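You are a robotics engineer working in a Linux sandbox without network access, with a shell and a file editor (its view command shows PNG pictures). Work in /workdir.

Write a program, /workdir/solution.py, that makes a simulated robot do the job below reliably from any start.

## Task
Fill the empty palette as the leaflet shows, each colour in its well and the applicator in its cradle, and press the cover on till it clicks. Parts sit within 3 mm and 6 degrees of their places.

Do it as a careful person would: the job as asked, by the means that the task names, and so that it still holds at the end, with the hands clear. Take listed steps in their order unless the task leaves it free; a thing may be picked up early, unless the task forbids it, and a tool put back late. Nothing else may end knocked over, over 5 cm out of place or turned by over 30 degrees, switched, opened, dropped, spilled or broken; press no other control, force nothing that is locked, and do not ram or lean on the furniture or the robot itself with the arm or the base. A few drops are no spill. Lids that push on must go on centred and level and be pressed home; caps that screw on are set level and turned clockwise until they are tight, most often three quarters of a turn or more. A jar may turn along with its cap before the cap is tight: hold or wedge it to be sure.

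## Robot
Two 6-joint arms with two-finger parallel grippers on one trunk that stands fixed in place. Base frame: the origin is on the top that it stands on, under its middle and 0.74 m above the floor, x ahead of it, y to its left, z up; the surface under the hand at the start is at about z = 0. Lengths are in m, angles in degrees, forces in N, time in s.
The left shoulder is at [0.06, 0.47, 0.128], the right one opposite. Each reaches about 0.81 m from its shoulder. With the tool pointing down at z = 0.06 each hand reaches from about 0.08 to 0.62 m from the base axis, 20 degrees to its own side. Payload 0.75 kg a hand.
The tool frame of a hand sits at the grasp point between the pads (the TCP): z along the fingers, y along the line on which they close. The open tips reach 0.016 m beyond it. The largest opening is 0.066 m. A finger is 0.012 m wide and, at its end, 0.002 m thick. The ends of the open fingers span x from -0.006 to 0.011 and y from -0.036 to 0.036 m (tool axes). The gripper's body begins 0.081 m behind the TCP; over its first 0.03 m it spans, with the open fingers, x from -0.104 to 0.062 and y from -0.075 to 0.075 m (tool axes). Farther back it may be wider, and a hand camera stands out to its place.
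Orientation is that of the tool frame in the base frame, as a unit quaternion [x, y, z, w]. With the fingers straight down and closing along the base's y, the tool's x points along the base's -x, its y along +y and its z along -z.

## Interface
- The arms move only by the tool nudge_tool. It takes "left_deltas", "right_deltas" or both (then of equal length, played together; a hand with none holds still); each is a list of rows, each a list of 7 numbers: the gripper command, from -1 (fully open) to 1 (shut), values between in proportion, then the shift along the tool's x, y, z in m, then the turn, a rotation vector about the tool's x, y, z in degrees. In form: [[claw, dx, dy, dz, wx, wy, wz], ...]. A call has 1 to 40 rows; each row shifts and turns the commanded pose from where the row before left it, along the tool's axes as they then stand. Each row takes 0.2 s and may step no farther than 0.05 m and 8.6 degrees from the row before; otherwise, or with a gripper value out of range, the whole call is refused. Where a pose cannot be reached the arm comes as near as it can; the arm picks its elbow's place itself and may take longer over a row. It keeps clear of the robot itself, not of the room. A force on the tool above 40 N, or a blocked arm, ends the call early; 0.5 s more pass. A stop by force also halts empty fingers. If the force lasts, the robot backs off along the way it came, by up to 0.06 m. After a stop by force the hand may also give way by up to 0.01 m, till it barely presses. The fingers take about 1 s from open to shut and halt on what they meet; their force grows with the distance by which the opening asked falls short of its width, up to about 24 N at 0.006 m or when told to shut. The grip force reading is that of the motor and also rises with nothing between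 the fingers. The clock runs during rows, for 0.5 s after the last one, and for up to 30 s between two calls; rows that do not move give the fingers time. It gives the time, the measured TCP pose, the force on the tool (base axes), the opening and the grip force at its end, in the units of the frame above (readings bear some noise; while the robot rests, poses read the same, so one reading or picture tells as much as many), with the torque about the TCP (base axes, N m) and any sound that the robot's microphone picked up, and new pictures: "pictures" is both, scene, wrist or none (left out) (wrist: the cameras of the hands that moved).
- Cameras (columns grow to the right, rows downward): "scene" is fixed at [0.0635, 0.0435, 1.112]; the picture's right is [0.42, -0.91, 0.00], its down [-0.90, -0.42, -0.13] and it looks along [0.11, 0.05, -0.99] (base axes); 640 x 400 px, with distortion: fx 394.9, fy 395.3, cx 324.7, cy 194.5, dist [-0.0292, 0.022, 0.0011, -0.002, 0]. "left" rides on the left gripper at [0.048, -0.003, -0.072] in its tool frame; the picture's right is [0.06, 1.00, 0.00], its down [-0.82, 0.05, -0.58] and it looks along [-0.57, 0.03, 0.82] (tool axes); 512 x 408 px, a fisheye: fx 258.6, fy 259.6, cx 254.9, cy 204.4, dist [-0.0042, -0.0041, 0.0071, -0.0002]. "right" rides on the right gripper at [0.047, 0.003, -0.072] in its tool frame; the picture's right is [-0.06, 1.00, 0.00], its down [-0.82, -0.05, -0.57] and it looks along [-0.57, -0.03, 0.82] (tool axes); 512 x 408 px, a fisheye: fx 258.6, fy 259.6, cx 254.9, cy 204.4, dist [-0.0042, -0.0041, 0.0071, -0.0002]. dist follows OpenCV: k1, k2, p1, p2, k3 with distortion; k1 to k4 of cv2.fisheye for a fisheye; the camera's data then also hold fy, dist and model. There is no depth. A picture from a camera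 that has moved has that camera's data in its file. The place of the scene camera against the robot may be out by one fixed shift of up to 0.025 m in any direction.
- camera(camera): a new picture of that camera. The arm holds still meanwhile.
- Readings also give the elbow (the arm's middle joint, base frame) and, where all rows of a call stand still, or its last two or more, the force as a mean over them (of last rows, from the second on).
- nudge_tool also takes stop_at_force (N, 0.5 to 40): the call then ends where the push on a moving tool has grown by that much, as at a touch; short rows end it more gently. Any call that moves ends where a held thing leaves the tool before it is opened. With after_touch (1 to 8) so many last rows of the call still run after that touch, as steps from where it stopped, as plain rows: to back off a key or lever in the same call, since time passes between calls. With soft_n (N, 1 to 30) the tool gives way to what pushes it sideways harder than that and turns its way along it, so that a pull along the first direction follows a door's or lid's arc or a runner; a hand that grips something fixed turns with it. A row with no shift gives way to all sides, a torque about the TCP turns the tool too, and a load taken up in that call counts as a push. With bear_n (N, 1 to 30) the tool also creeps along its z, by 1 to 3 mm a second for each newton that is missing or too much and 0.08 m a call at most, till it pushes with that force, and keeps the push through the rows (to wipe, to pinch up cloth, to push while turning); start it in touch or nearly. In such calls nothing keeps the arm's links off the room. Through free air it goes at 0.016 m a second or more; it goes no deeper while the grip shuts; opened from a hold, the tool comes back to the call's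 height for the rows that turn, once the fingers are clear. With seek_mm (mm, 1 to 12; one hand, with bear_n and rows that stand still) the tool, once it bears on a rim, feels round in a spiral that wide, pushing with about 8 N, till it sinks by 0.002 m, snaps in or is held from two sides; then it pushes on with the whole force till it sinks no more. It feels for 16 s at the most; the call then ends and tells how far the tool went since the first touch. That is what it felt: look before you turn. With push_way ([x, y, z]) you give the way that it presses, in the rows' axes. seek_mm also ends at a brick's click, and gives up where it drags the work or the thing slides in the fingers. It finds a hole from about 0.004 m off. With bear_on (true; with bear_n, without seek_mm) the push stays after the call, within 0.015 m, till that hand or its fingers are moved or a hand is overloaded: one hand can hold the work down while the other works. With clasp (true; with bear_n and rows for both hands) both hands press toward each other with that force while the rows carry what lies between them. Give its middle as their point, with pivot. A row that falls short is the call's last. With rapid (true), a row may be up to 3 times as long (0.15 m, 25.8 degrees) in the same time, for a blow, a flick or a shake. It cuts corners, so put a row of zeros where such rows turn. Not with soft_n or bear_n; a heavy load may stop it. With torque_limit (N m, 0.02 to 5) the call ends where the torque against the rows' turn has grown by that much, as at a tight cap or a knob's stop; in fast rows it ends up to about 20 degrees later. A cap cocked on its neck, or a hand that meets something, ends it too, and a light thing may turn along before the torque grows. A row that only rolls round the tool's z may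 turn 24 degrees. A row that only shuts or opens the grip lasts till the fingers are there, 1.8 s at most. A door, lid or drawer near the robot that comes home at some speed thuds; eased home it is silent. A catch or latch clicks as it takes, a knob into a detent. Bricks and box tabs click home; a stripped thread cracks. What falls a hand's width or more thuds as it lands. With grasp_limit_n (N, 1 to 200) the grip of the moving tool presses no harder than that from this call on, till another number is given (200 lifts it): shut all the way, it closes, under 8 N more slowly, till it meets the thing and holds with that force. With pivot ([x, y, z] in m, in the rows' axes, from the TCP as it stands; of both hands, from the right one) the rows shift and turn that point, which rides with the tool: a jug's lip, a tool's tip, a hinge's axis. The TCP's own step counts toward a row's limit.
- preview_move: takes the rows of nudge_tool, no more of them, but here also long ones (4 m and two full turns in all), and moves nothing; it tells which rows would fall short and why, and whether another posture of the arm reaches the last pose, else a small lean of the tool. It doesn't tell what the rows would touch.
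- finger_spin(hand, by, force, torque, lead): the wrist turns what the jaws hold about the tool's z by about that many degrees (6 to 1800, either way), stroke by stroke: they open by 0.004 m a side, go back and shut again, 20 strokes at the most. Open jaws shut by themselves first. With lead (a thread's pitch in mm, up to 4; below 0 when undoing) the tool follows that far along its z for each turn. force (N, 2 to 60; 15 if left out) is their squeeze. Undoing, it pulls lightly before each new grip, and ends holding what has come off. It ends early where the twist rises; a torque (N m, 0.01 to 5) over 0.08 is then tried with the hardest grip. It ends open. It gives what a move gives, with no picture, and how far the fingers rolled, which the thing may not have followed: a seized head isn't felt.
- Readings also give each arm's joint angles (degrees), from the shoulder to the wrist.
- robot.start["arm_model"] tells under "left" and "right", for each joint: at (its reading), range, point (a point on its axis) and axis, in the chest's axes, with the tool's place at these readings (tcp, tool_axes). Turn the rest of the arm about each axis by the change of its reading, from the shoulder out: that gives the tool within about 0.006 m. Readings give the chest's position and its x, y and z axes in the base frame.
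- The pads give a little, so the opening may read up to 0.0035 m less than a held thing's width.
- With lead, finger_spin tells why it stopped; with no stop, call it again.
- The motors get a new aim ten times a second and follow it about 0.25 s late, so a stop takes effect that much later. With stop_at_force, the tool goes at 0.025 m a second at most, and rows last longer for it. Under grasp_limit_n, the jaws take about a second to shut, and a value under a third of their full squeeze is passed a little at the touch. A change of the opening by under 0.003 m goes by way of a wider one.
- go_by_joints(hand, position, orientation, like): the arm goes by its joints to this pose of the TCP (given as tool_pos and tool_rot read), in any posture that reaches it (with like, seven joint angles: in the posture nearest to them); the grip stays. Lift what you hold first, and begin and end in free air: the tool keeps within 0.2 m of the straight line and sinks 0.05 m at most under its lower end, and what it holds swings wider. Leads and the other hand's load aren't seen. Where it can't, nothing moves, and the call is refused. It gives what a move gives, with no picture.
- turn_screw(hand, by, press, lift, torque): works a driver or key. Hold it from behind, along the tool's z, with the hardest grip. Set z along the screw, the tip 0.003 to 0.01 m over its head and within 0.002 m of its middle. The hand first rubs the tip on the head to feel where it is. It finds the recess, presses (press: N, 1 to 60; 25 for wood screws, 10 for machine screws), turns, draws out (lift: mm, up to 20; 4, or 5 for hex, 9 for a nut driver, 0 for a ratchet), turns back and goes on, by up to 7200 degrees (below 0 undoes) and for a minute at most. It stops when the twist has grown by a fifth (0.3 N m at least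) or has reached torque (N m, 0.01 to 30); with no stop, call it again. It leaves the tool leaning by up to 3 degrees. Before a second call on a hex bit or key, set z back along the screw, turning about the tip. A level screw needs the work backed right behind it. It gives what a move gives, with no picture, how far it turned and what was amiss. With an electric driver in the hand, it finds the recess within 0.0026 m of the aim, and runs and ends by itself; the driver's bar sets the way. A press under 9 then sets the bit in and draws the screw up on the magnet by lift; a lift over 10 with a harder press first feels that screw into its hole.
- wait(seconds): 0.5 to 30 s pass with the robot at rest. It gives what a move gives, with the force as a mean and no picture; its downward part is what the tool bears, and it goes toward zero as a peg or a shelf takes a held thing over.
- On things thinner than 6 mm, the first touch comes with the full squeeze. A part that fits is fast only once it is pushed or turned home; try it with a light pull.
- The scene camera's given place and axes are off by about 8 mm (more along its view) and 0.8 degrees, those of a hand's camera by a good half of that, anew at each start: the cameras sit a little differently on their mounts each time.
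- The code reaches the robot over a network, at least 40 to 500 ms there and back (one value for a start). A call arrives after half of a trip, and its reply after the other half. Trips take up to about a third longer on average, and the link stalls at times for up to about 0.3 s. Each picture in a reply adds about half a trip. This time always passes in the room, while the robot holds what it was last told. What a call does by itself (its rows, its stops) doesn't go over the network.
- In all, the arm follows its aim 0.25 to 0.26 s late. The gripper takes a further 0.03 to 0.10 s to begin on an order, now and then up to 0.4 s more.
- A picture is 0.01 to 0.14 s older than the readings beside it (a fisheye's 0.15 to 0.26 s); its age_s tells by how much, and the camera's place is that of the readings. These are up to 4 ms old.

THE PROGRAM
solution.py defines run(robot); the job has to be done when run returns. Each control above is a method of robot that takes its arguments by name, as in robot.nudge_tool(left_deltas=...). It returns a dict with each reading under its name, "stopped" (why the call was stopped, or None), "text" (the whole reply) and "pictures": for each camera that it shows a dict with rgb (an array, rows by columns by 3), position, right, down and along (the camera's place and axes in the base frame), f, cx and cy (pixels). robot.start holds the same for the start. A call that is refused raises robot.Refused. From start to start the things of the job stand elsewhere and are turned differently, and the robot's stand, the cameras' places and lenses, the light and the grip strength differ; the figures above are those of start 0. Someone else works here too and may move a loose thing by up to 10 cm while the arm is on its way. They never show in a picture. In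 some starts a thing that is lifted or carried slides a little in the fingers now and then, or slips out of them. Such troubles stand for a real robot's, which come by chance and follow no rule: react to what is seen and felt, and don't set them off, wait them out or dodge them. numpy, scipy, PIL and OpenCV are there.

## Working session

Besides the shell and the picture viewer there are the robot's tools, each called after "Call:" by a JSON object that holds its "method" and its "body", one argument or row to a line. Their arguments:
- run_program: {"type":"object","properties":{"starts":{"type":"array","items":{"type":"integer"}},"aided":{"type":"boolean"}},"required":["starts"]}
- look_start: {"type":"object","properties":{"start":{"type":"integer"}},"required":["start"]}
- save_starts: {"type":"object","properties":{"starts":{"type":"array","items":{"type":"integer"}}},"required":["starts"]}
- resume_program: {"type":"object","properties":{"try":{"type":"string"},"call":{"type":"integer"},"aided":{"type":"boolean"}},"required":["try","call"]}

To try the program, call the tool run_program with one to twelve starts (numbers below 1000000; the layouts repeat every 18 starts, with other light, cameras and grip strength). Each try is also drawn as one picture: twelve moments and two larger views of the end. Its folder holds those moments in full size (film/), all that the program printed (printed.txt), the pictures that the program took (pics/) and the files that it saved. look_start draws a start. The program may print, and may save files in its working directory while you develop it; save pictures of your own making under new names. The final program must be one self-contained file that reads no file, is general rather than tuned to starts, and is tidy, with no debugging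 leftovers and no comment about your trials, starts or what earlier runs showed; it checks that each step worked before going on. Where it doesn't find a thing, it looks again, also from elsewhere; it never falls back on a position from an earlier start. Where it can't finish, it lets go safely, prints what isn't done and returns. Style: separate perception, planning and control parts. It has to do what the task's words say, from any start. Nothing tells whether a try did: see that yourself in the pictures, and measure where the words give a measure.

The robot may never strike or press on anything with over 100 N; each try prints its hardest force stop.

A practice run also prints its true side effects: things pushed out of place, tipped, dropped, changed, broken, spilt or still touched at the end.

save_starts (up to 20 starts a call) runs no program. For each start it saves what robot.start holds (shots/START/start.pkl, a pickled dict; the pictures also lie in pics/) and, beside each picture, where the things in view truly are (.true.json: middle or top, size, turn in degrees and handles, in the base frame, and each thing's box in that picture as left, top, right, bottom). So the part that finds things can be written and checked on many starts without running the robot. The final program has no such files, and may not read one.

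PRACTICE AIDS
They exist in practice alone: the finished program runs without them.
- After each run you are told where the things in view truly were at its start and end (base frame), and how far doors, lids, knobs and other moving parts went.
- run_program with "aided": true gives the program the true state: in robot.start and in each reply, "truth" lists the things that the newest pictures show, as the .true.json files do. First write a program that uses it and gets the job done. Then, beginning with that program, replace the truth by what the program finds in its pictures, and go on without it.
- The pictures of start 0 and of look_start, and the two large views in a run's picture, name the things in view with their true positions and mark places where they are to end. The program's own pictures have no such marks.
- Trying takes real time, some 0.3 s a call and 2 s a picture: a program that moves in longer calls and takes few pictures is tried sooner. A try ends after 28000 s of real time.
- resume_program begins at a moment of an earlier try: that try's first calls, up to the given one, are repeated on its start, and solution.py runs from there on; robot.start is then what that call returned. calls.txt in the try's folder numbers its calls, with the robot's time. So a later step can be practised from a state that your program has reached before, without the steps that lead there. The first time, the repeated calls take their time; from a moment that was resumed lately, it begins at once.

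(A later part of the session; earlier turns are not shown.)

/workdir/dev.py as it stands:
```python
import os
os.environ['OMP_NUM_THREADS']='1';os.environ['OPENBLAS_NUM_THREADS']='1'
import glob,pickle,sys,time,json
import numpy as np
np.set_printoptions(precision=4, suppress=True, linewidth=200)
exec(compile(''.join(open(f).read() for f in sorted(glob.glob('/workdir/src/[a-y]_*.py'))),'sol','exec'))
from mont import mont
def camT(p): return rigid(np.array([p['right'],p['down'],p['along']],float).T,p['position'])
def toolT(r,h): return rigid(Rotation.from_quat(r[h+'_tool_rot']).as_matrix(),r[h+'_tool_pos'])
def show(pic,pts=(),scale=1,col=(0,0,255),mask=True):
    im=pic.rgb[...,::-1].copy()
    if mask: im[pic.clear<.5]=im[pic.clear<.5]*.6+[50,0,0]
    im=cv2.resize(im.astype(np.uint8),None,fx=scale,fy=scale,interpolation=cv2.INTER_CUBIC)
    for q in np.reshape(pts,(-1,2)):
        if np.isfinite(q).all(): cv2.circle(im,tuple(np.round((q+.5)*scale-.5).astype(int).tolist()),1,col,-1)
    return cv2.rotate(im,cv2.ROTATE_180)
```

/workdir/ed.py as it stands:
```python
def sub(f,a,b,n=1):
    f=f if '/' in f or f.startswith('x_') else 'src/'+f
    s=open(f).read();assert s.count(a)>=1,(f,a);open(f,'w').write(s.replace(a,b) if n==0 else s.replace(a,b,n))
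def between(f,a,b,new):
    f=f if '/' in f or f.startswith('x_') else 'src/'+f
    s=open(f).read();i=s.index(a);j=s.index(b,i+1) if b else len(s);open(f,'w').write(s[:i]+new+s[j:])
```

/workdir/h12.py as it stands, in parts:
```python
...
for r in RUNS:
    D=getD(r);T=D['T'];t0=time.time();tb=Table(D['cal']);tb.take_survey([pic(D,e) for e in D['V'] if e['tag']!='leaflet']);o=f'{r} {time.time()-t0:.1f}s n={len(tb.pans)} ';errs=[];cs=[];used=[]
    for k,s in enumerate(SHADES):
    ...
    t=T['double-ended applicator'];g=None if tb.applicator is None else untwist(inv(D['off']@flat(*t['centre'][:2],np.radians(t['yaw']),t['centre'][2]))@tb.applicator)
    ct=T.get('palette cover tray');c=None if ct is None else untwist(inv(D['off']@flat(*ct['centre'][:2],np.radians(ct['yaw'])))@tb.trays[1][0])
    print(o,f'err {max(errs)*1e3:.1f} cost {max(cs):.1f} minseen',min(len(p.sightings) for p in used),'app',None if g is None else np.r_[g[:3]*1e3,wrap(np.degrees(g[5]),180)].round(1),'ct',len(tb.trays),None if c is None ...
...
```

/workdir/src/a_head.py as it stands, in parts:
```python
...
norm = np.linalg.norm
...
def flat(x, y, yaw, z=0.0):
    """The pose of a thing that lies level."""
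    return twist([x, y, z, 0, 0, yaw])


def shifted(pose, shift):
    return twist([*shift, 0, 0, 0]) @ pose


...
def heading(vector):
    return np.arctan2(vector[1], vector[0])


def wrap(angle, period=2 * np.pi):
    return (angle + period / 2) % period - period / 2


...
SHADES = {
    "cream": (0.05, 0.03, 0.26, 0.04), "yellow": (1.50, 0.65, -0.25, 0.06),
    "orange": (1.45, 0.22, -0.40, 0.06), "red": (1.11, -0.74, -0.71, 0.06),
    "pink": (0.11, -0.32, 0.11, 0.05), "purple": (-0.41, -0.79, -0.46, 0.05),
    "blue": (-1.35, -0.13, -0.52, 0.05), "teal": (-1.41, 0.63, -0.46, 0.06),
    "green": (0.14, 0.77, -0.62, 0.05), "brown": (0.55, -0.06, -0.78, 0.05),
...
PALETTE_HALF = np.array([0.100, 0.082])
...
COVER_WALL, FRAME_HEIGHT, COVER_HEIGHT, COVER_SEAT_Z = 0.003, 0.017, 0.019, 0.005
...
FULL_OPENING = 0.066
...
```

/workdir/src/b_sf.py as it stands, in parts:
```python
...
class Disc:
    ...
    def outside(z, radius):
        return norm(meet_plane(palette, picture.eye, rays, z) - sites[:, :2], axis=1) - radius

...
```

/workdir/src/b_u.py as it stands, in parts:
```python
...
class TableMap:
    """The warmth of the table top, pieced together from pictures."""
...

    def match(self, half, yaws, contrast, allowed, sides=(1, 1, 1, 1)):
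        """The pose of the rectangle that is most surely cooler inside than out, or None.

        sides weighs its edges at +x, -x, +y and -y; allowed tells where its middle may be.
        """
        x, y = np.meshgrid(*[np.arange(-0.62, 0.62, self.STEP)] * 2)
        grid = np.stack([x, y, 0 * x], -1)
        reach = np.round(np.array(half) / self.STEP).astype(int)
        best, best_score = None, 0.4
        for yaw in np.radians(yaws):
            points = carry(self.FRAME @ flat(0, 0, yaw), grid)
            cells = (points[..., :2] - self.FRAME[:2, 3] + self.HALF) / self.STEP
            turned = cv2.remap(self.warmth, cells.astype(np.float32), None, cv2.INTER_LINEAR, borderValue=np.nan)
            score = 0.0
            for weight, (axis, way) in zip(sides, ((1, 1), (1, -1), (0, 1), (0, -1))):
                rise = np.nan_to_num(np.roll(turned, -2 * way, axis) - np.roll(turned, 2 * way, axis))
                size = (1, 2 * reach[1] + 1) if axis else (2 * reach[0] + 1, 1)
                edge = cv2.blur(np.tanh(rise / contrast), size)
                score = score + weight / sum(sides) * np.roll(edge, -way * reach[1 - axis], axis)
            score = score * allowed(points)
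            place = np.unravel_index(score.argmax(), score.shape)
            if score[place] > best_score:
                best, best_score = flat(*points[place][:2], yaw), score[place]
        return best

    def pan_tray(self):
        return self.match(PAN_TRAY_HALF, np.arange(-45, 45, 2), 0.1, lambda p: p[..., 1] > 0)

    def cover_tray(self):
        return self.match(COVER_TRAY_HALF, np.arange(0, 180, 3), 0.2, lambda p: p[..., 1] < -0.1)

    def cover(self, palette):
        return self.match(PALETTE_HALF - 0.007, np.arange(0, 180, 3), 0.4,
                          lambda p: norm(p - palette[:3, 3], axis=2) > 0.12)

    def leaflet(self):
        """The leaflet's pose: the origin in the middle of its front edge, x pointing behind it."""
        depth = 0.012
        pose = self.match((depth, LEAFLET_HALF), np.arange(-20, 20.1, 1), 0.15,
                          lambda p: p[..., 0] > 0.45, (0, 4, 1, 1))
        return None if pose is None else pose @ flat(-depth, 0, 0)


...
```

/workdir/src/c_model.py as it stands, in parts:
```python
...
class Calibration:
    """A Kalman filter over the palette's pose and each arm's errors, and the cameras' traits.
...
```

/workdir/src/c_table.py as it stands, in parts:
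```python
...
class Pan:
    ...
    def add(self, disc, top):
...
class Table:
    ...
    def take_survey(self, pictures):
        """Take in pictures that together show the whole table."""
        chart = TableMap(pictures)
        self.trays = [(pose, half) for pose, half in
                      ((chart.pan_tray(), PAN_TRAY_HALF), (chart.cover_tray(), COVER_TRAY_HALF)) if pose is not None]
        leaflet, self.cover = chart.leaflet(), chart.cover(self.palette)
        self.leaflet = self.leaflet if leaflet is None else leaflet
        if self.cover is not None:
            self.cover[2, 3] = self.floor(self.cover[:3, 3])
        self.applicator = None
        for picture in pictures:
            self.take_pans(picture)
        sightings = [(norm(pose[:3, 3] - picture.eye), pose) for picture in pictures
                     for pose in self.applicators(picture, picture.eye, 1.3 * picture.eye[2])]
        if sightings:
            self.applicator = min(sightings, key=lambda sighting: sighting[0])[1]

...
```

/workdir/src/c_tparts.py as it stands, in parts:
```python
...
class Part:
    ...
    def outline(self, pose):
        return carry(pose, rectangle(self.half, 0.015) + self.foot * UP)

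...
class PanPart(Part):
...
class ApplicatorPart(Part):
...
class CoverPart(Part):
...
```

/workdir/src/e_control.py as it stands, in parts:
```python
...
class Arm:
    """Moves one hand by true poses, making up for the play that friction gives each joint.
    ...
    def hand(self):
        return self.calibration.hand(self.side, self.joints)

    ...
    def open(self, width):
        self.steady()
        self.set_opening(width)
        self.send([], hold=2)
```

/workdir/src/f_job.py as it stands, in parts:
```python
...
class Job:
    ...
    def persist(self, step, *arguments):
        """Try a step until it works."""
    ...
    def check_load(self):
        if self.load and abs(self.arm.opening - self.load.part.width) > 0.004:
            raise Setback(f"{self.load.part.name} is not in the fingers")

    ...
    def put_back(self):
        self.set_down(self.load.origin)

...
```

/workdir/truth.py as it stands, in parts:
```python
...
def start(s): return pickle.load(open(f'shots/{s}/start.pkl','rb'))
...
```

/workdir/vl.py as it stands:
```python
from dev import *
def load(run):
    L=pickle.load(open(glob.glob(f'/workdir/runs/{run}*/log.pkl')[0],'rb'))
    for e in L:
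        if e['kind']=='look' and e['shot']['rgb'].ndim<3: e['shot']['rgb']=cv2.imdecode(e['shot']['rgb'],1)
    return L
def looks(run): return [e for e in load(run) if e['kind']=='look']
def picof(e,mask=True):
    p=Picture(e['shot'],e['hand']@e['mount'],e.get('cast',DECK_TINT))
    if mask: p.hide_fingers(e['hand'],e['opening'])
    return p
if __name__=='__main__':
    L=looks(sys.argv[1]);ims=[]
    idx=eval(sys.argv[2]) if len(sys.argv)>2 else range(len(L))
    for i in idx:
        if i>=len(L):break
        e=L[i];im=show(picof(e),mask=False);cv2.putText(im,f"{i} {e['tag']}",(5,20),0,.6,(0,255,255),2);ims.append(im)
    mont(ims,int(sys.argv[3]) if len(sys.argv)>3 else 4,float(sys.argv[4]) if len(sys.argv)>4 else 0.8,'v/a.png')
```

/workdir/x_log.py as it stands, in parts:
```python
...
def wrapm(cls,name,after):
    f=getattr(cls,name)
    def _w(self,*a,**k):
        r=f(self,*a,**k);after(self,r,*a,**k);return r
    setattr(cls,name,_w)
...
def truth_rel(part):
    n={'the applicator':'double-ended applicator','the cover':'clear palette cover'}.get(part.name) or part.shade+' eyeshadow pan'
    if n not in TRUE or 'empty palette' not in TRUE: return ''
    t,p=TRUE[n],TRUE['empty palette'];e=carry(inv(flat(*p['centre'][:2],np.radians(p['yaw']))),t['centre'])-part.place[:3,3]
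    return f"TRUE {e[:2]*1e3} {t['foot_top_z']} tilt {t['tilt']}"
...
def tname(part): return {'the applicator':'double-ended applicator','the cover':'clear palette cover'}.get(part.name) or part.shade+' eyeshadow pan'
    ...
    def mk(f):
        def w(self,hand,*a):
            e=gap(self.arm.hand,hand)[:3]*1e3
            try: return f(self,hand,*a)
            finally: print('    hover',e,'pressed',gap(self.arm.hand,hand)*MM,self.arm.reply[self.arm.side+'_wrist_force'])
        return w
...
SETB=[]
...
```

```bash
cd /workdir; cat > /tmp/e.py <<'E'
from ed import *
sub('b_u.py','''    def match(self, half, yaws, contrast, allowed, sides=(1, 1, 1, 1)):
        """The pose of the rectangle that is most surely cooler inside than out, or None.

        sides weighs''','''    @staticmethod
    def border(outside):
        return outside(2) - outside(-2)

    @staticmethod
    def band(outside):
        return 0.7 * (outside(0) - np.maximum(outside(8), outside(-8)))

    def match(self, half, yaws, outline, allowed, sides=(1, 1, 1, 1)):
        """The pose of the rectangle whose edges look most like outline, or None.

        outline rates the warmth across an edge, given as a function of the cells outside it.
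        sides weighs''')
sub('b_u.py','''                rise = np.nan_to_num(np.roll(turned, -2 * way, axis) - np.roll(turned, 2 * way, axis))
''','''                rating = np.nan_to_num(outline(lambda cells: np.roll(turned, -cells * way, axis)))
''')
sub('b_u.py','np.tanh(rise / contrast)','np.tanh(rating / 0.12)')
sub('b_u.py','np.arange(-45, 45, 2), 0.1,','np.arange(-45, 45, 2), self.border,')
sub('b_u.py','np.arange(0, 180, 3), 0.2,','np.arange(0, 180, 3), self.border,')
sub('b_u.py','np.arange(-20, 20.1, 1), 0.15,','np.arange(-20, 20.1, 1), self.border,')
between('b_u.py','    def cover(self, palette):','    def leaflet(','''    def cover(self):
        return self.match(PALETTE_HALF - COVER_WALL / 2, np.arange(0, 180, 3), self.band, lambda p: 1)

''')
sub('c_table.py','chart.cover(self.palette)','chart.cover()')
E
cp -r src /tmp/src_before; PYTHONPATH=. python /tmp/e.py
cat > m14.py <<'E'
from vl import *
import dev
np.set_printoptions(precision=1,suppress=True)
src=open('src/b_u.py').read().replace('        return best\n','        self.sc=best_score;return best\n').replace('None, 0.4','None, 0.0')
exec(src,dev.__dict__);TableMap=dev.TableMap
def err(p,T,n,per=np.pi):
    if n not in T: return f'{c.sc:.2f} absent'
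    t=T[n];return f"{c.sc:.2f} {norm(p[:2,3]-t['centre'][:2])*1e3:.0f}mm {np.degrees(wrap(heading(p[:3,0])-np.radians(t['yaw']),per)):.0f}d"
def repic(e,st,ch):
    return picof(e)
for run in sys.argv[1:]:
    A=load(run);L=[e for e in A if e['kind']=='look'];S=[e for e in L[:16]]
    cal=Calibration(A[0]['start']);cal.state=L[16]['state']
    last={e['side']:e for e in L[16:][::-1]}
    P=[]
    for e in S:
        e=dict(e,hand=cal.hand(e['side'],e['q']),mount=last[e['side']]['mount'],cast=last[e['side']]['cast']);P.append(picof(e))
    T={t['name']:t for e in S for t in e['truth']}
    c=TableMap(P);t0=time.time()
    print(run,'cover',err(c.cover(),T,'clear palette cover'),f'{time.time()-t0:.1f}s','| ctray',err(c.cover_tray(),T,'palette cover tray'),end=' | ')
    c.pan_tray();print(f'ptray {c.sc:.2f}',end=' ');c.leaflet();print(f'leaf {c.sc:.2f}',end=' | single: ')
    for e in [e for e in L if e['tag'].startswith('sight')][-2:-1]+[L[9]]:
        c=TableMap([picof(e)]);print(err(c.cover(),{t['name']:t for t in e['truth']},'clear palette cover'),end='; ')
    print()
E
python m14.py 019_start0 019_start1 019_start3 019_start10 020_start12 020_start13 020_start16 020_start17 016_start8
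```

```text
019_start0 cover 0.89 4mm -1d 1.6s | ctray 0.87 2mm -1d | ptray 0.73 leaf 0.98 | single: 0.52 5mm 2d; 0.17 762mm 11d; 
019_start1 cover 0.86 4mm 1d 1.5s | ctray 0.93 1mm 1d | ptray 0.68 leaf 0.95 | single: 0.32 24mm -89d; 0.17 794mm 1d; 
019_start3 cover 0.78 3mm -1d 1.5s | ctray 0.94 1mm -1d | ptray 0.70 leaf 0.93 | single: 0.30 2mm -1d; 0.17 554mm 2d; 
019_start10 cover 0.90 4mm -1d 1.5s | ctray 0.91 2mm -1d | ptray 0.70 leaf 0.98 | single: 0.36 27mm 89d; 0.17 825mm -88d; 
020_start12 cover 0.80 3mm -1d 1.9s | ctray 0.94 1mm -1d | ptray 0.67 leaf 0.97 | single: 0.33 4mm -1d; 0.15 726mm -10d; 
020_start13 cover 0.88 4mm 0d 1.8s | ctray 0.98 4mm 0d | ptray 0.69 leaf 0.95 | single: 0.27 12mm 0d; 0.18 460mm -90d; 
020_start16 cover 0.83 9mm 0d 2.3s | ctray 0.95 5mm 0d | ptray 0.70 leaf 0.96 | single: 0.30 30mm 87d; 0.17 223mm -6d; 
020_start17 cover 0.84 5mm 1d 1.7s | ctray 0.87 4mm 1d | ptray 0.69 leaf 0.95 | single: 0.36 26mm -89d; 0.20 754mm 88d; 
016_start8 cover 0.88 5mm -2d 1.8s | ctray 0.88 2mm -2d | ptray 0.69 leaf 0.93 | single: 0.30 25mm 89d; 0.15 544mm 85d; 
```

```bash
cd /workdir; cat > x_test.py <<'E'

# practice harness: false beliefs and emulated slips
PANS_N=int("@N@");RNG=[None];DROP=[None];DONE=set()
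def _do(self):
    self.persist(self.survey)
    shades=list(SHADES)[:12]
    parts=[PanPart(self.table,w,s) for w,s in enumerate(shades)][:PANS_N]+([ApplicatorPart(self.table),CoverPart(self.table)] if "@AC@"=="1" else [])
    for part in parts:
        if not isinstance(part,PanPart):
            k='cover' if isinstance(part,CoverPart) else 'applicator';p=getattr(self.table,k)
            if p is not None:
                a=RNG[0].uniform(0,6.3);d=RNG[0].uniform(.04,.1);setattr(self.table,k,shifted(p@flat(0,0,RNG[0].normal()*.3),[d*np.cos(a),d*np.sin(a),0]));print('FALSE BELIEF',k,d)
        try: self.persist(self.install,part)
        except Setback:
            print('FAILED',part.name,truth_rel(part),TRUE.get(tname(part)));SETB.append('FAILED '+part.name)
            if self.load: self.put_back()
Job.do=_do
def _armed(s,r,part,*a):
    if part.name not in DONE: DONE.add(part.name);DROP[0]=[int(RNG[0].uniform(@LO@,@HI@)),part]
wrapm(Job,'pick',_armed)
_pi,_pc=Job.let_go,None
def _lg(self,note): DROP[0]=None;_pi(self,note)
Job.let_go=_lg
class Rb:
    def __init__(s,r): s.r=r;s.start=r.start;s.Refused=r.Refused
    def nudge_tool(s,**k):
        part=None
        if DROP[0]:
            key=[n for n in k if n.endswith('deltas')][0];rows=k[key];n,p=DROP[0]
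            if n<len(rows):
                part=p;DROP[0]=None;rows=[list(r) for r in rows]+[[1,0,0,0,0,0,0] for _ in range(max(0,n+9-len(rows)))]
                for r in rows[n:n+3]: r[0]=1-2*(p.width+.008)/FULL_OPENING
                k[key]=rows[:40]
            else: DROP[0][0]-=len(rows)
        r=s.r.nudge_tool(**k)
        if part:
            t=[t for t in r.get('truth') or [] if t['name']==tname(part)];print('DROPPED',part.name,'row',n,'of',len(rows),[(x['centre'],x['tilt']) for x in t])
            if 'pictures' not in k: raise_later.append(1)
        return r
raise_later=[]
_go=Arm.go
def go(self,*a,**k):
    _go(self,*a,**k)
    if raise_later: raise_later.clear();JOB[0].check_load()
Arm.go=go
_run2=run
def run(robot):
    RNG[0]=np.random.default_rng(int(abs(np.sum(robot.start['left_tool_pos'])+np.sum(robot.start['right_wrist_force']))*1e5));_run2(Rb(robot))
E
cat > mk.sh <<'E'
#!/bin/bash
# mk.sh pans applicator_and_cover lo hi
sed "s/@N@/$1/;s/@AC@/$2/;s/@LO@/$3/;s/@HI@/$4/" x_test.py > /tmp/x_t.py; cat x_log.py /tmp/x_t.py > /tmp/x_all.py; python build.py /tmp/x_all.py
E
chmod +x mk.sh; cat build.py; ./mk.sh 0 1 0 22; python -c "import solution"
```

```text
import glob,sys
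parts=sorted(glob.glob('/workdir/src/[a-y]_*.py'))+sys.argv[1:]
open('/workdir/solution.py','w').write('\n'.join(open(f).read() for f in parts))
```

Call:
{"method": "run_program", "body": {
  "starts": [101,102,103,104],
  "aided": true
}}

```text
start 101: the program ran to its end; ended at 398 s after 147 calls; force stops 0; side effects: none; picture: runs/021_start101/film.png
truly, at the start (base frame, m): empty palette middle [0.345, -0.068, 0.009], turned -90.0 degrees; cream eyeshadow pan middle [0.557, 0.307, 0.007], turned 163.0 degrees; yellow eyeshadow pan middle [0.2, 0.018, 0.007], turned -140.0 degrees; orange eyeshadow pan middle [0.124, 0.246, 0.007], turned -40.0 degrees; red eyeshadow pan middle [0.556, 0.2, 0.007], turned -9.0 degrees; pink eyeshadow pan middle [0.462, 0.334, 0.007], turned -163.0 degrees; purple eyeshadow pan middle [0.251, 0.224, 0.011], turned 62.0 degrees; blue eyeshadow pan middle [0.432, 0.156, 0.011], turned -9.0 degrees; teal eyeshadow pan middle [0.311, 0.408, 0.007], turned 77.0 degrees; green eyeshadow pan middle [0.475, 0.026, 0.007], turned 122.0 degrees; brown eyeshadow pan middle [0.238, 0.377, 0.007], turned 152.0 degrees; grey eyeshadow pan middle [0.25, 0.146, 0.011], turned 176.0 degrees; black eyeshadow pan middle [0.193, 0.152, 0.007], turned 170.0 degrees; double-ended applicator middle [0.165, -0.18, 0.005], turned -141.0 degrees; clear palette cover middle [0.364, -0.364, 0.024], turned -87.0 degrees; white eyeshadow pan middle [0.317, 0.164, 0.011], turned 90.0 degrees
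truly, at the end (base frame, m): empty palette middle [0.357, -0.051, 0.009], turned -90.0 degrees; cream eyeshadow pan middle [0.557, 0.307, 0.007], turned 163.0 degrees; yellow eyeshadow pan middle [0.2, 0.018, 0.007], turned -140.0 degrees; orange eyeshadow pan middle [0.124, 0.246, 0.007], turned -40.0 degrees; red eyeshadow pan middle [0.556, 0.2, 0.007], turned -9.0 degrees; pink eyeshadow pan middle [0.462, 0.334, 0.007], turned -163.0 degrees; purple eyeshadow pan middle [0.251, 0.224, 0.011], turned 62.0 degrees; blue eyeshadow pan middle [0.432, 0.156, 0.011], turned -9.0 degrees; teal eyeshadow pan middle [0.311, 0.408, 0.007], turned 77.0 degrees; green eyeshadow pan middle [0.475, 0.026, 0.007], turned 122.0 degrees; brown eyeshadow pan middle [0.238, 0.377, 0.007], turned 152.0 degrees; grey eyeshadow pan middle [0.25, 0.146, 0.011], turned 176.0 degrees; black eyeshadow pan middle [0.193, 0.152, 0.007], turned 170.0 degrees; double-ended applicator middle [0.292, -0.049, 0.017], turned -90.0 degrees; clear palette cover middle [0.357, -0.051, 0.025], turned -90.0 degrees; gold eyeshadow pan middle [0.376, 0.283, 0.011], turned 90.0 degrees
                                                                                                                                                                                                                                                                                                                                                                                                                                                                                                                                                                                                                                                                                                                                                                                                                                                                                                                                                                                                                                                                                                                                                                                                                                                                         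                                                                                                                                                                                                                                                                                                                                                                                                                                                                                                                                                                                                                                                
SETBACKS
  84s #16 the applicator is not where it was
  99s #19 the applicator is not in the fingers
  112s #22 the applicator is not where it was
  220s #48 the cover is not where it was
  259s #52 the right arm was stopped: stopped in row 2 (right hand): the held thing left the tool; the commanded pose is 
  291s #56 the cover does not click
  308s #61 the palette is not found
  325s #66 the palette is not found
  335s #67 no hand can bring the cover to its place
  339s #68 the cover is not where it was
  367s #75 the palette is not found
  382s #77 the cover does not click
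  FAILED the cover
END t 398.2 cpu 54.142389343 looks 78 sends 147

start 102: the program ran to its end; ended at 451 s after 128 calls; force stops 0; side effects: none; picture: runs/021_start102/film.png
truly, at the start (base frame, m): empty palette middle [0.384, -0.049, 0.009], turned 178.0 degrees; cream eyeshadow pan middle [0.481, 0.329, 0.007], turned 176.0 degrees; yellow eyeshadow pan middle [0.587, 0.204, 0.007], turned 179.0 degrees; orange eyeshadow pan middle [0.322, 0.278, 0.011], turned -53.0 degrees; red eyeshadow pan middle [0.245, 0.166, 0.011], turned 67.0 degrees; pink eyeshadow pan middle [0.227, 0.042, 0.007], turned -27.0 degrees; purple eyeshadow pan middle [0.411, 0.154, 0.011], turned -63.0 degrees; blue eyeshadow pan middle [0.399, 0.365, 0.007], turned 35.0 degrees; teal eyeshadow pan middle [0.263, 0.221, 0.011], turned 27.0 degrees; green eyeshadow pan middle [0.264, 0.356, 0.007], turned -68.0 degrees; brown eyeshadow pan middle [0.172, 0.143, 0.007], turned 137.0 degrees; grey eyeshadow pan middle [0.079, 0.22, 0.007], turned 60.0 degrees; black eyeshadow pan middle [0.066, 0.143, 0.007], turned -55.0 degrees; double-ended applicator middle [0.195, -0.109, 0.005], turned 48.0 degrees; clear palette cover middle [0.362, -0.346, 0.024], turned -83.0 degrees; palette cover tray middle [0.334, -0.349, 0.005], turned -83.0 degrees
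truly, at the end (base frame, m): empty palette middle [0.384, -0.049, 0.009], turned 178.0 degrees; cream eyeshadow pan middle [0.481, 0.329, 0.007], turned 176.0 degrees; yellow eyeshadow pan middle [0.587, 0.204, 0.007], turned 179.0 degrees; orange eyeshadow pan middle [0.322, 0.278, 0.011], turned -53.0 degrees; red eyeshadow pan middle [0.245, 0.166, 0.011], turned 67.0 degrees; pink eyeshadow pan middle [0.227, 0.042, 0.007], turned -27.0 degrees; purple eyeshadow pan middle [0.411, 0.154, 0.011], turned -63.0 degrees; blue eyeshadow pan middle [0.399, 0.365, 0.007], turned 35.0 degrees; teal eyeshadow pan middle [0.263, 0.221, 0.011], turned 27.0 degrees; green eyeshadow pan middle [0.264, 0.356, 0.007], turned -68.0 degrees; brown eyeshadow pan middle [0.172, 0.143, 0.007], turned 137.0 degrees; grey eyeshadow pan middle [0.079, 0.22, 0.007], turned 60.0 degrees; double-ended applicator middle [0.386, 0.015, 0.017], turned 178.0 degrees; clear palette cover middle [0.384, -0.049, 0.025], turned -2.0 degrees; palette cover tray middle [0.334, -0.349, 0.005], turned -83.0 degrees; gold eyeshadow pan middle [0.376, 0.283, 0.011], turned 90.0 degrees
                                                                                                                                                                                                                                                                                                                                                                                                                                                                                                                                                                                                                                                                                                                                                                                                                                                                                                                                                                                                                                                                                                                                                                                                                                                                         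                                                                                                                                                                                                                                                                                                                                                                                                                                                                                                                                                                                                                                                                                                                                                                                                                                                                                                                                           
SETBACKS
  90s #16 the applicator is not where it was
  110s #19 the applicator is not in the fingers
  135s #20 the applicator is not where it was
  258s #45 the cover is not where it was
  300s #48 the cover is not in the fingers
  313s #51 the cover is not where it was
  399s #71 the cover is not where it was
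END t 450.8 cpu 68.53882783200001 looks 75 sends 126

start 103: the program ran to its end; ended at 335 s after 106 calls; force stops 0; side effects: none; picture: runs/021_start103/film.png
truly, at the start (base frame, m): empty palette middle [0.345, -0.068, 0.009], turned -90.0 degrees; cream eyeshadow pan middle [0.605, 0.336, 0.007], turned -101.0 degrees; yellow eyeshadow pan middle [0.466, -0.17, 0.007], turned -82.0 degrees; orange eyeshadow pan middle [0.427, 0.377, 0.007], turned -48.0 degrees; red eyeshadow pan middle [0.57, 0.194, 0.007], turned -79.0 degrees; pink eyeshadow pan middle [0.575, 0.258, 0.007], turned -38.0 degrees; purple eyeshadow pan middle [0.365, 0.1, 0.011], turned -142.0 degrees; blue eyeshadow pan middle [0.242, 0.097, 0.011], turned -162.0 degrees; teal eyeshadow pan middle [0.427, 0.17, 0.011], turned -62.0 degrees; green eyeshadow pan middle [0.351, 0.213, 0.011], turned 117.0 degrees; brown eyeshadow pan middle [0.129, 0.209, 0.007], turned -71.0 degrees; grey eyeshadow pan middle [0.478, 0.015, 0.007], turned 101.0 degrees; black eyeshadow pan middle [0.267, 0.276, 0.011], turned 48.0 degrees; double-ended applicator middle [0.196, -0.108, 0.005], turned 121.0 degrees; clear palette cover middle [0.341, -0.366, 0.024], turned -93.0 degrees; gold eyeshadow pan middle [0.376, 0.283, 0.011], turned 90.0 degrees
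truly, at the end (base frame, m): empty palette middle [0.345, -0.068, 0.009], turned -90.0 degrees; cream eyeshadow pan middle [0.605, 0.336, 0.007], turned -101.0 degrees; yellow eyeshadow pan middle [0.466, -0.17, 0.007], turned -82.0 degrees; orange eyeshadow pan middle [0.427, 0.377, 0.007], turned -48.0 degrees; red eyeshadow pan middle [0.57, 0.194, 0.007], turned -79.0 degrees; pink eyeshadow pan middle [0.575, 0.258, 0.007], turned -38.0 degrees; purple eyeshadow pan middle [0.365, 0.1, 0.011], turned -142.0 degrees; blue eyeshadow pan middle [0.242, 0.097, 0.011], turned -162.0 degrees; teal eyeshadow pan middle [0.427, 0.17, 0.011], turned -62.0 degrees; green eyeshadow pan middle [0.351, 0.213, 0.011], turned 117.0 degrees; brown eyeshadow pan middle [0.129, 0.209, 0.007], turned -71.0 degrees; grey eyeshadow pan middle [0.478, 0.015, 0.007], turned 101.0 degrees; black eyeshadow pan middle [0.267, 0.276, 0.011], turned 48.0 degrees; double-ended applicator middle [0.281, -0.068, 0.017], turned 90.0 degrees; clear palette cover middle [0.345, -0.068, 0.025], turned -90.0 degrees; palette cover tray middle [0.313, -0.364, 0.005], turned -93.0 degrees
                                                                                                                                                                                                                                                                                                                                                                                                                                                                                                                                                                                                                                                                                                                                                                                                                                                                                                                                                                                                                                                                                                                                                                                                                                                                   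                                                                                                                                                                                                                                                                                                                                                                                                                                                                                                                                                                                                                                                                                                                                                                                                                                                                                                             
SETBACKS
  89s #16 the applicator is not where it was
  107s #19 the applicator is not in the fingers
  114s #20 the applicator is not where it was
  154s #26 the cover is not where it was
  160s #28 the cover is not where it was
  172s #31 the cover is not where it was
  259s #51 the cover is not where it was
  297s #55 the cover is not in the fingers
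END t 335.3 cpu 47.723612319 looks 59 sends 106

start 104: the program ran to its end; ended at 321 s after 97 calls; force stops 0; side effects: none; picture: runs/021_start104/film.png
truly, at the start (base frame, m): empty palette middle [0.37, -0.071, 0.009], turned -4.0 degrees; cream eyeshadow pan middle [0.254, 0.364, 0.007], turned 149.0 degrees; yellow eyeshadow pan middle [0.636, 0.264, 0.007], turned -42.0 degrees; orange eyeshadow pan middle [0.373, 0.148, 0.011], turned -152.0 degrees; red eyeshadow pan middle [0.152, 0.227, 0.007], turned -21.0 degrees; pink eyeshadow pan middle [0.074, 0.172, 0.007], turned -81.0 degrees; purple eyeshadow pan middle [0.264, 0.091, 0.011], turned 144.0 degrees; blue eyeshadow pan middle [0.313, 0.294, 0.011], turned -152.0 degrees; teal eyeshadow pan middle [0.174, 0.137, 0.007], turned -126.0 degrees; green eyeshadow pan middle [0.23, 0.024, 0.007], turned -7.0 degrees; brown eyeshadow pan middle [0.163, 0.022, 0.007], turned 36.0 degrees; grey eyeshadow pan middle [0.532, 0.264, 0.007], turned 138.0 degrees; black eyeshadow pan middle [0.421, 0.366, 0.007], turned 70.0 degrees; double-ended applicator middle [0.161, -0.085, 0.005], turned -80.0 degrees; clear palette cover middle [0.346, -0.368, 0.024], turned -96.0 degrees; white eyeshadow pan middle [0.317, 0.164, 0.011], turned 90.0 degrees
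truly, at the end (base frame, m): empty palette middle [0.37, -0.071, 0.009], turned -3.0 degrees; cream eyeshadow pan middle [0.254, 0.364, 0.007], turned 149.0 degrees; yellow eyeshadow pan middle [0.636, 0.264, 0.007], turned -42.0 degrees; orange eyeshadow pan middle [0.373, 0.148, 0.011], turned -152.0 degrees; red eyeshadow pan middle [0.152, 0.227, 0.007], turned -21.0 degrees; pink eyeshadow pan middle [0.074, 0.172, 0.007], turned -81.0 degrees; purple eyeshadow pan middle [0.264, 0.091, 0.011], turned 144.0 degrees; blue eyeshadow pan middle [0.313, 0.294, 0.011], turned -152.0 degrees; teal eyeshadow pan middle [0.174, 0.137, 0.007], turned -126.0 degrees; green eyeshadow pan middle [0.23, 0.024, 0.007], turned -7.0 degrees; brown eyeshadow pan middle [0.163, 0.022, 0.007], turned 36.0 degrees; grey eyeshadow pan middle [0.532, 0.264, 0.007], turned 138.0 degrees; black eyeshadow pan middle [0.421, 0.366, 0.007], turned 70.0 degrees; double-ended applicator middle [0.368, -0.135, 0.017], turned 176.0 degrees; clear palette cover middle [0.394, -0.16, 0.033], turned -30.0 degrees; palette cover tray middle [0.318, -0.365, 0.005], turned -96.0 degrees
                                                                                                                                                                                                                                                                                                                                                                                                                                                                                                                                                                                                                                                                                                                                                                                                                                                                                                                                                                                                                                                                                                                                                                                                                                                                    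                                                                                                                                                                                                                                                                                                                                                                                                                                                                                                                                                                                                                                                                                                                
SETBACKS
  89s #18 the applicator is not where it was
  110s #21 the applicator is not in the fingers
  117s #22 the applicator is not where it was
  233s #48 the cover is not where it was
  274s #51 the cover is not in the fingers
  279s #52 the cover is not where it was
  286s #54 the cover is not where it was
  289s #55 the cover is not where it was
  292s #56 the cover is not where it was
  302s #59 the cover is not where it was
  312s #61 the cover is not where it was
  316s #62 the cover is not where it was
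  FAILED the cover
END t 321.1 cpu 50.684794669000006 looks 62 sends 97
```

```bash
cd /workdir && ls && wc -l src/*.py && cat build.py mk.sh && ls runs | tail -20
```

```text
D.pkl
Ts.pkl
Ts2.pkl
build.py
cov.py
cov2.py
covers.pkl
dev.py
e1.py
e2.py
ed.py
explib.py
g1.py
g2.py
g3.py
g4.py
g5.py
g6.py
g7.py
geo.py
h1.py
h10.py
h11.py
h12.py
h2.py
h3.py
h4.py
h5.py
h6.py
h7.py
h8.py
h9.py
i1.py
i2.py
i3.py
j1.py
j2.py
j3.py
k1.py
k2.py
k3.py
k4.py
k5.py
k6.py
k7.py
k8.py
m1.py
m10.py
m11.py
m12.py
m13.py
m14.py
m2.py
m3.py
m4.py
m5.py
m6.py
m7.py
m8.py
m9.py
mk.sh
mont.py
pics
plot.py
runs
shots
solution.py
src
src_old
start0
t1.py
t2.py
t3.py
t4.py
trk.py
trk2.py
truth.py
v
vl.py
x1.py
x2.py
x3.py
x_log.py
x_test.py
x_tip.py
  205 src/a_head.py
  137 src/b_see.py
  257 src/b_sf.py
   77 src/b_t.py
   88 src/b_u.py
  174 src/c_model.py
  177 src/c_table.py
  165 src/c_tparts.py
  274 src/d_plan.py
  138 src/e_control.py
  320 src/f_job.py
 2012 total
import glob,sys
parts=sorted(glob.glob('/workdir/src/[a-y]_*.py'))+sys.argv[1:]
open('/workdir/solution.py','w').write('\n'.join(open(f).read() for f in parts))
#!/bin/bash
# mk.sh pans applicator_and_cover lo hi
sed "s/@N@/$1/;s/@AC@/$2/;s/@LO@/$3/;s/@HI@/$4/" x_test.py > /tmp/x_t.py; cat x_log.py /tmp/x_t.py > /tmp/x_all.py; python build.py /tmp/x_all.py
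017_start10
017_start11
017_start3
017_start9
018_start9
019_start0
019_start1
019_start10
019_start11
019_start3
020_start12
020_start13
020_start14
020_start15
020_start16
020_start17
021_start101
021_start102
021_start103
021_start104
```

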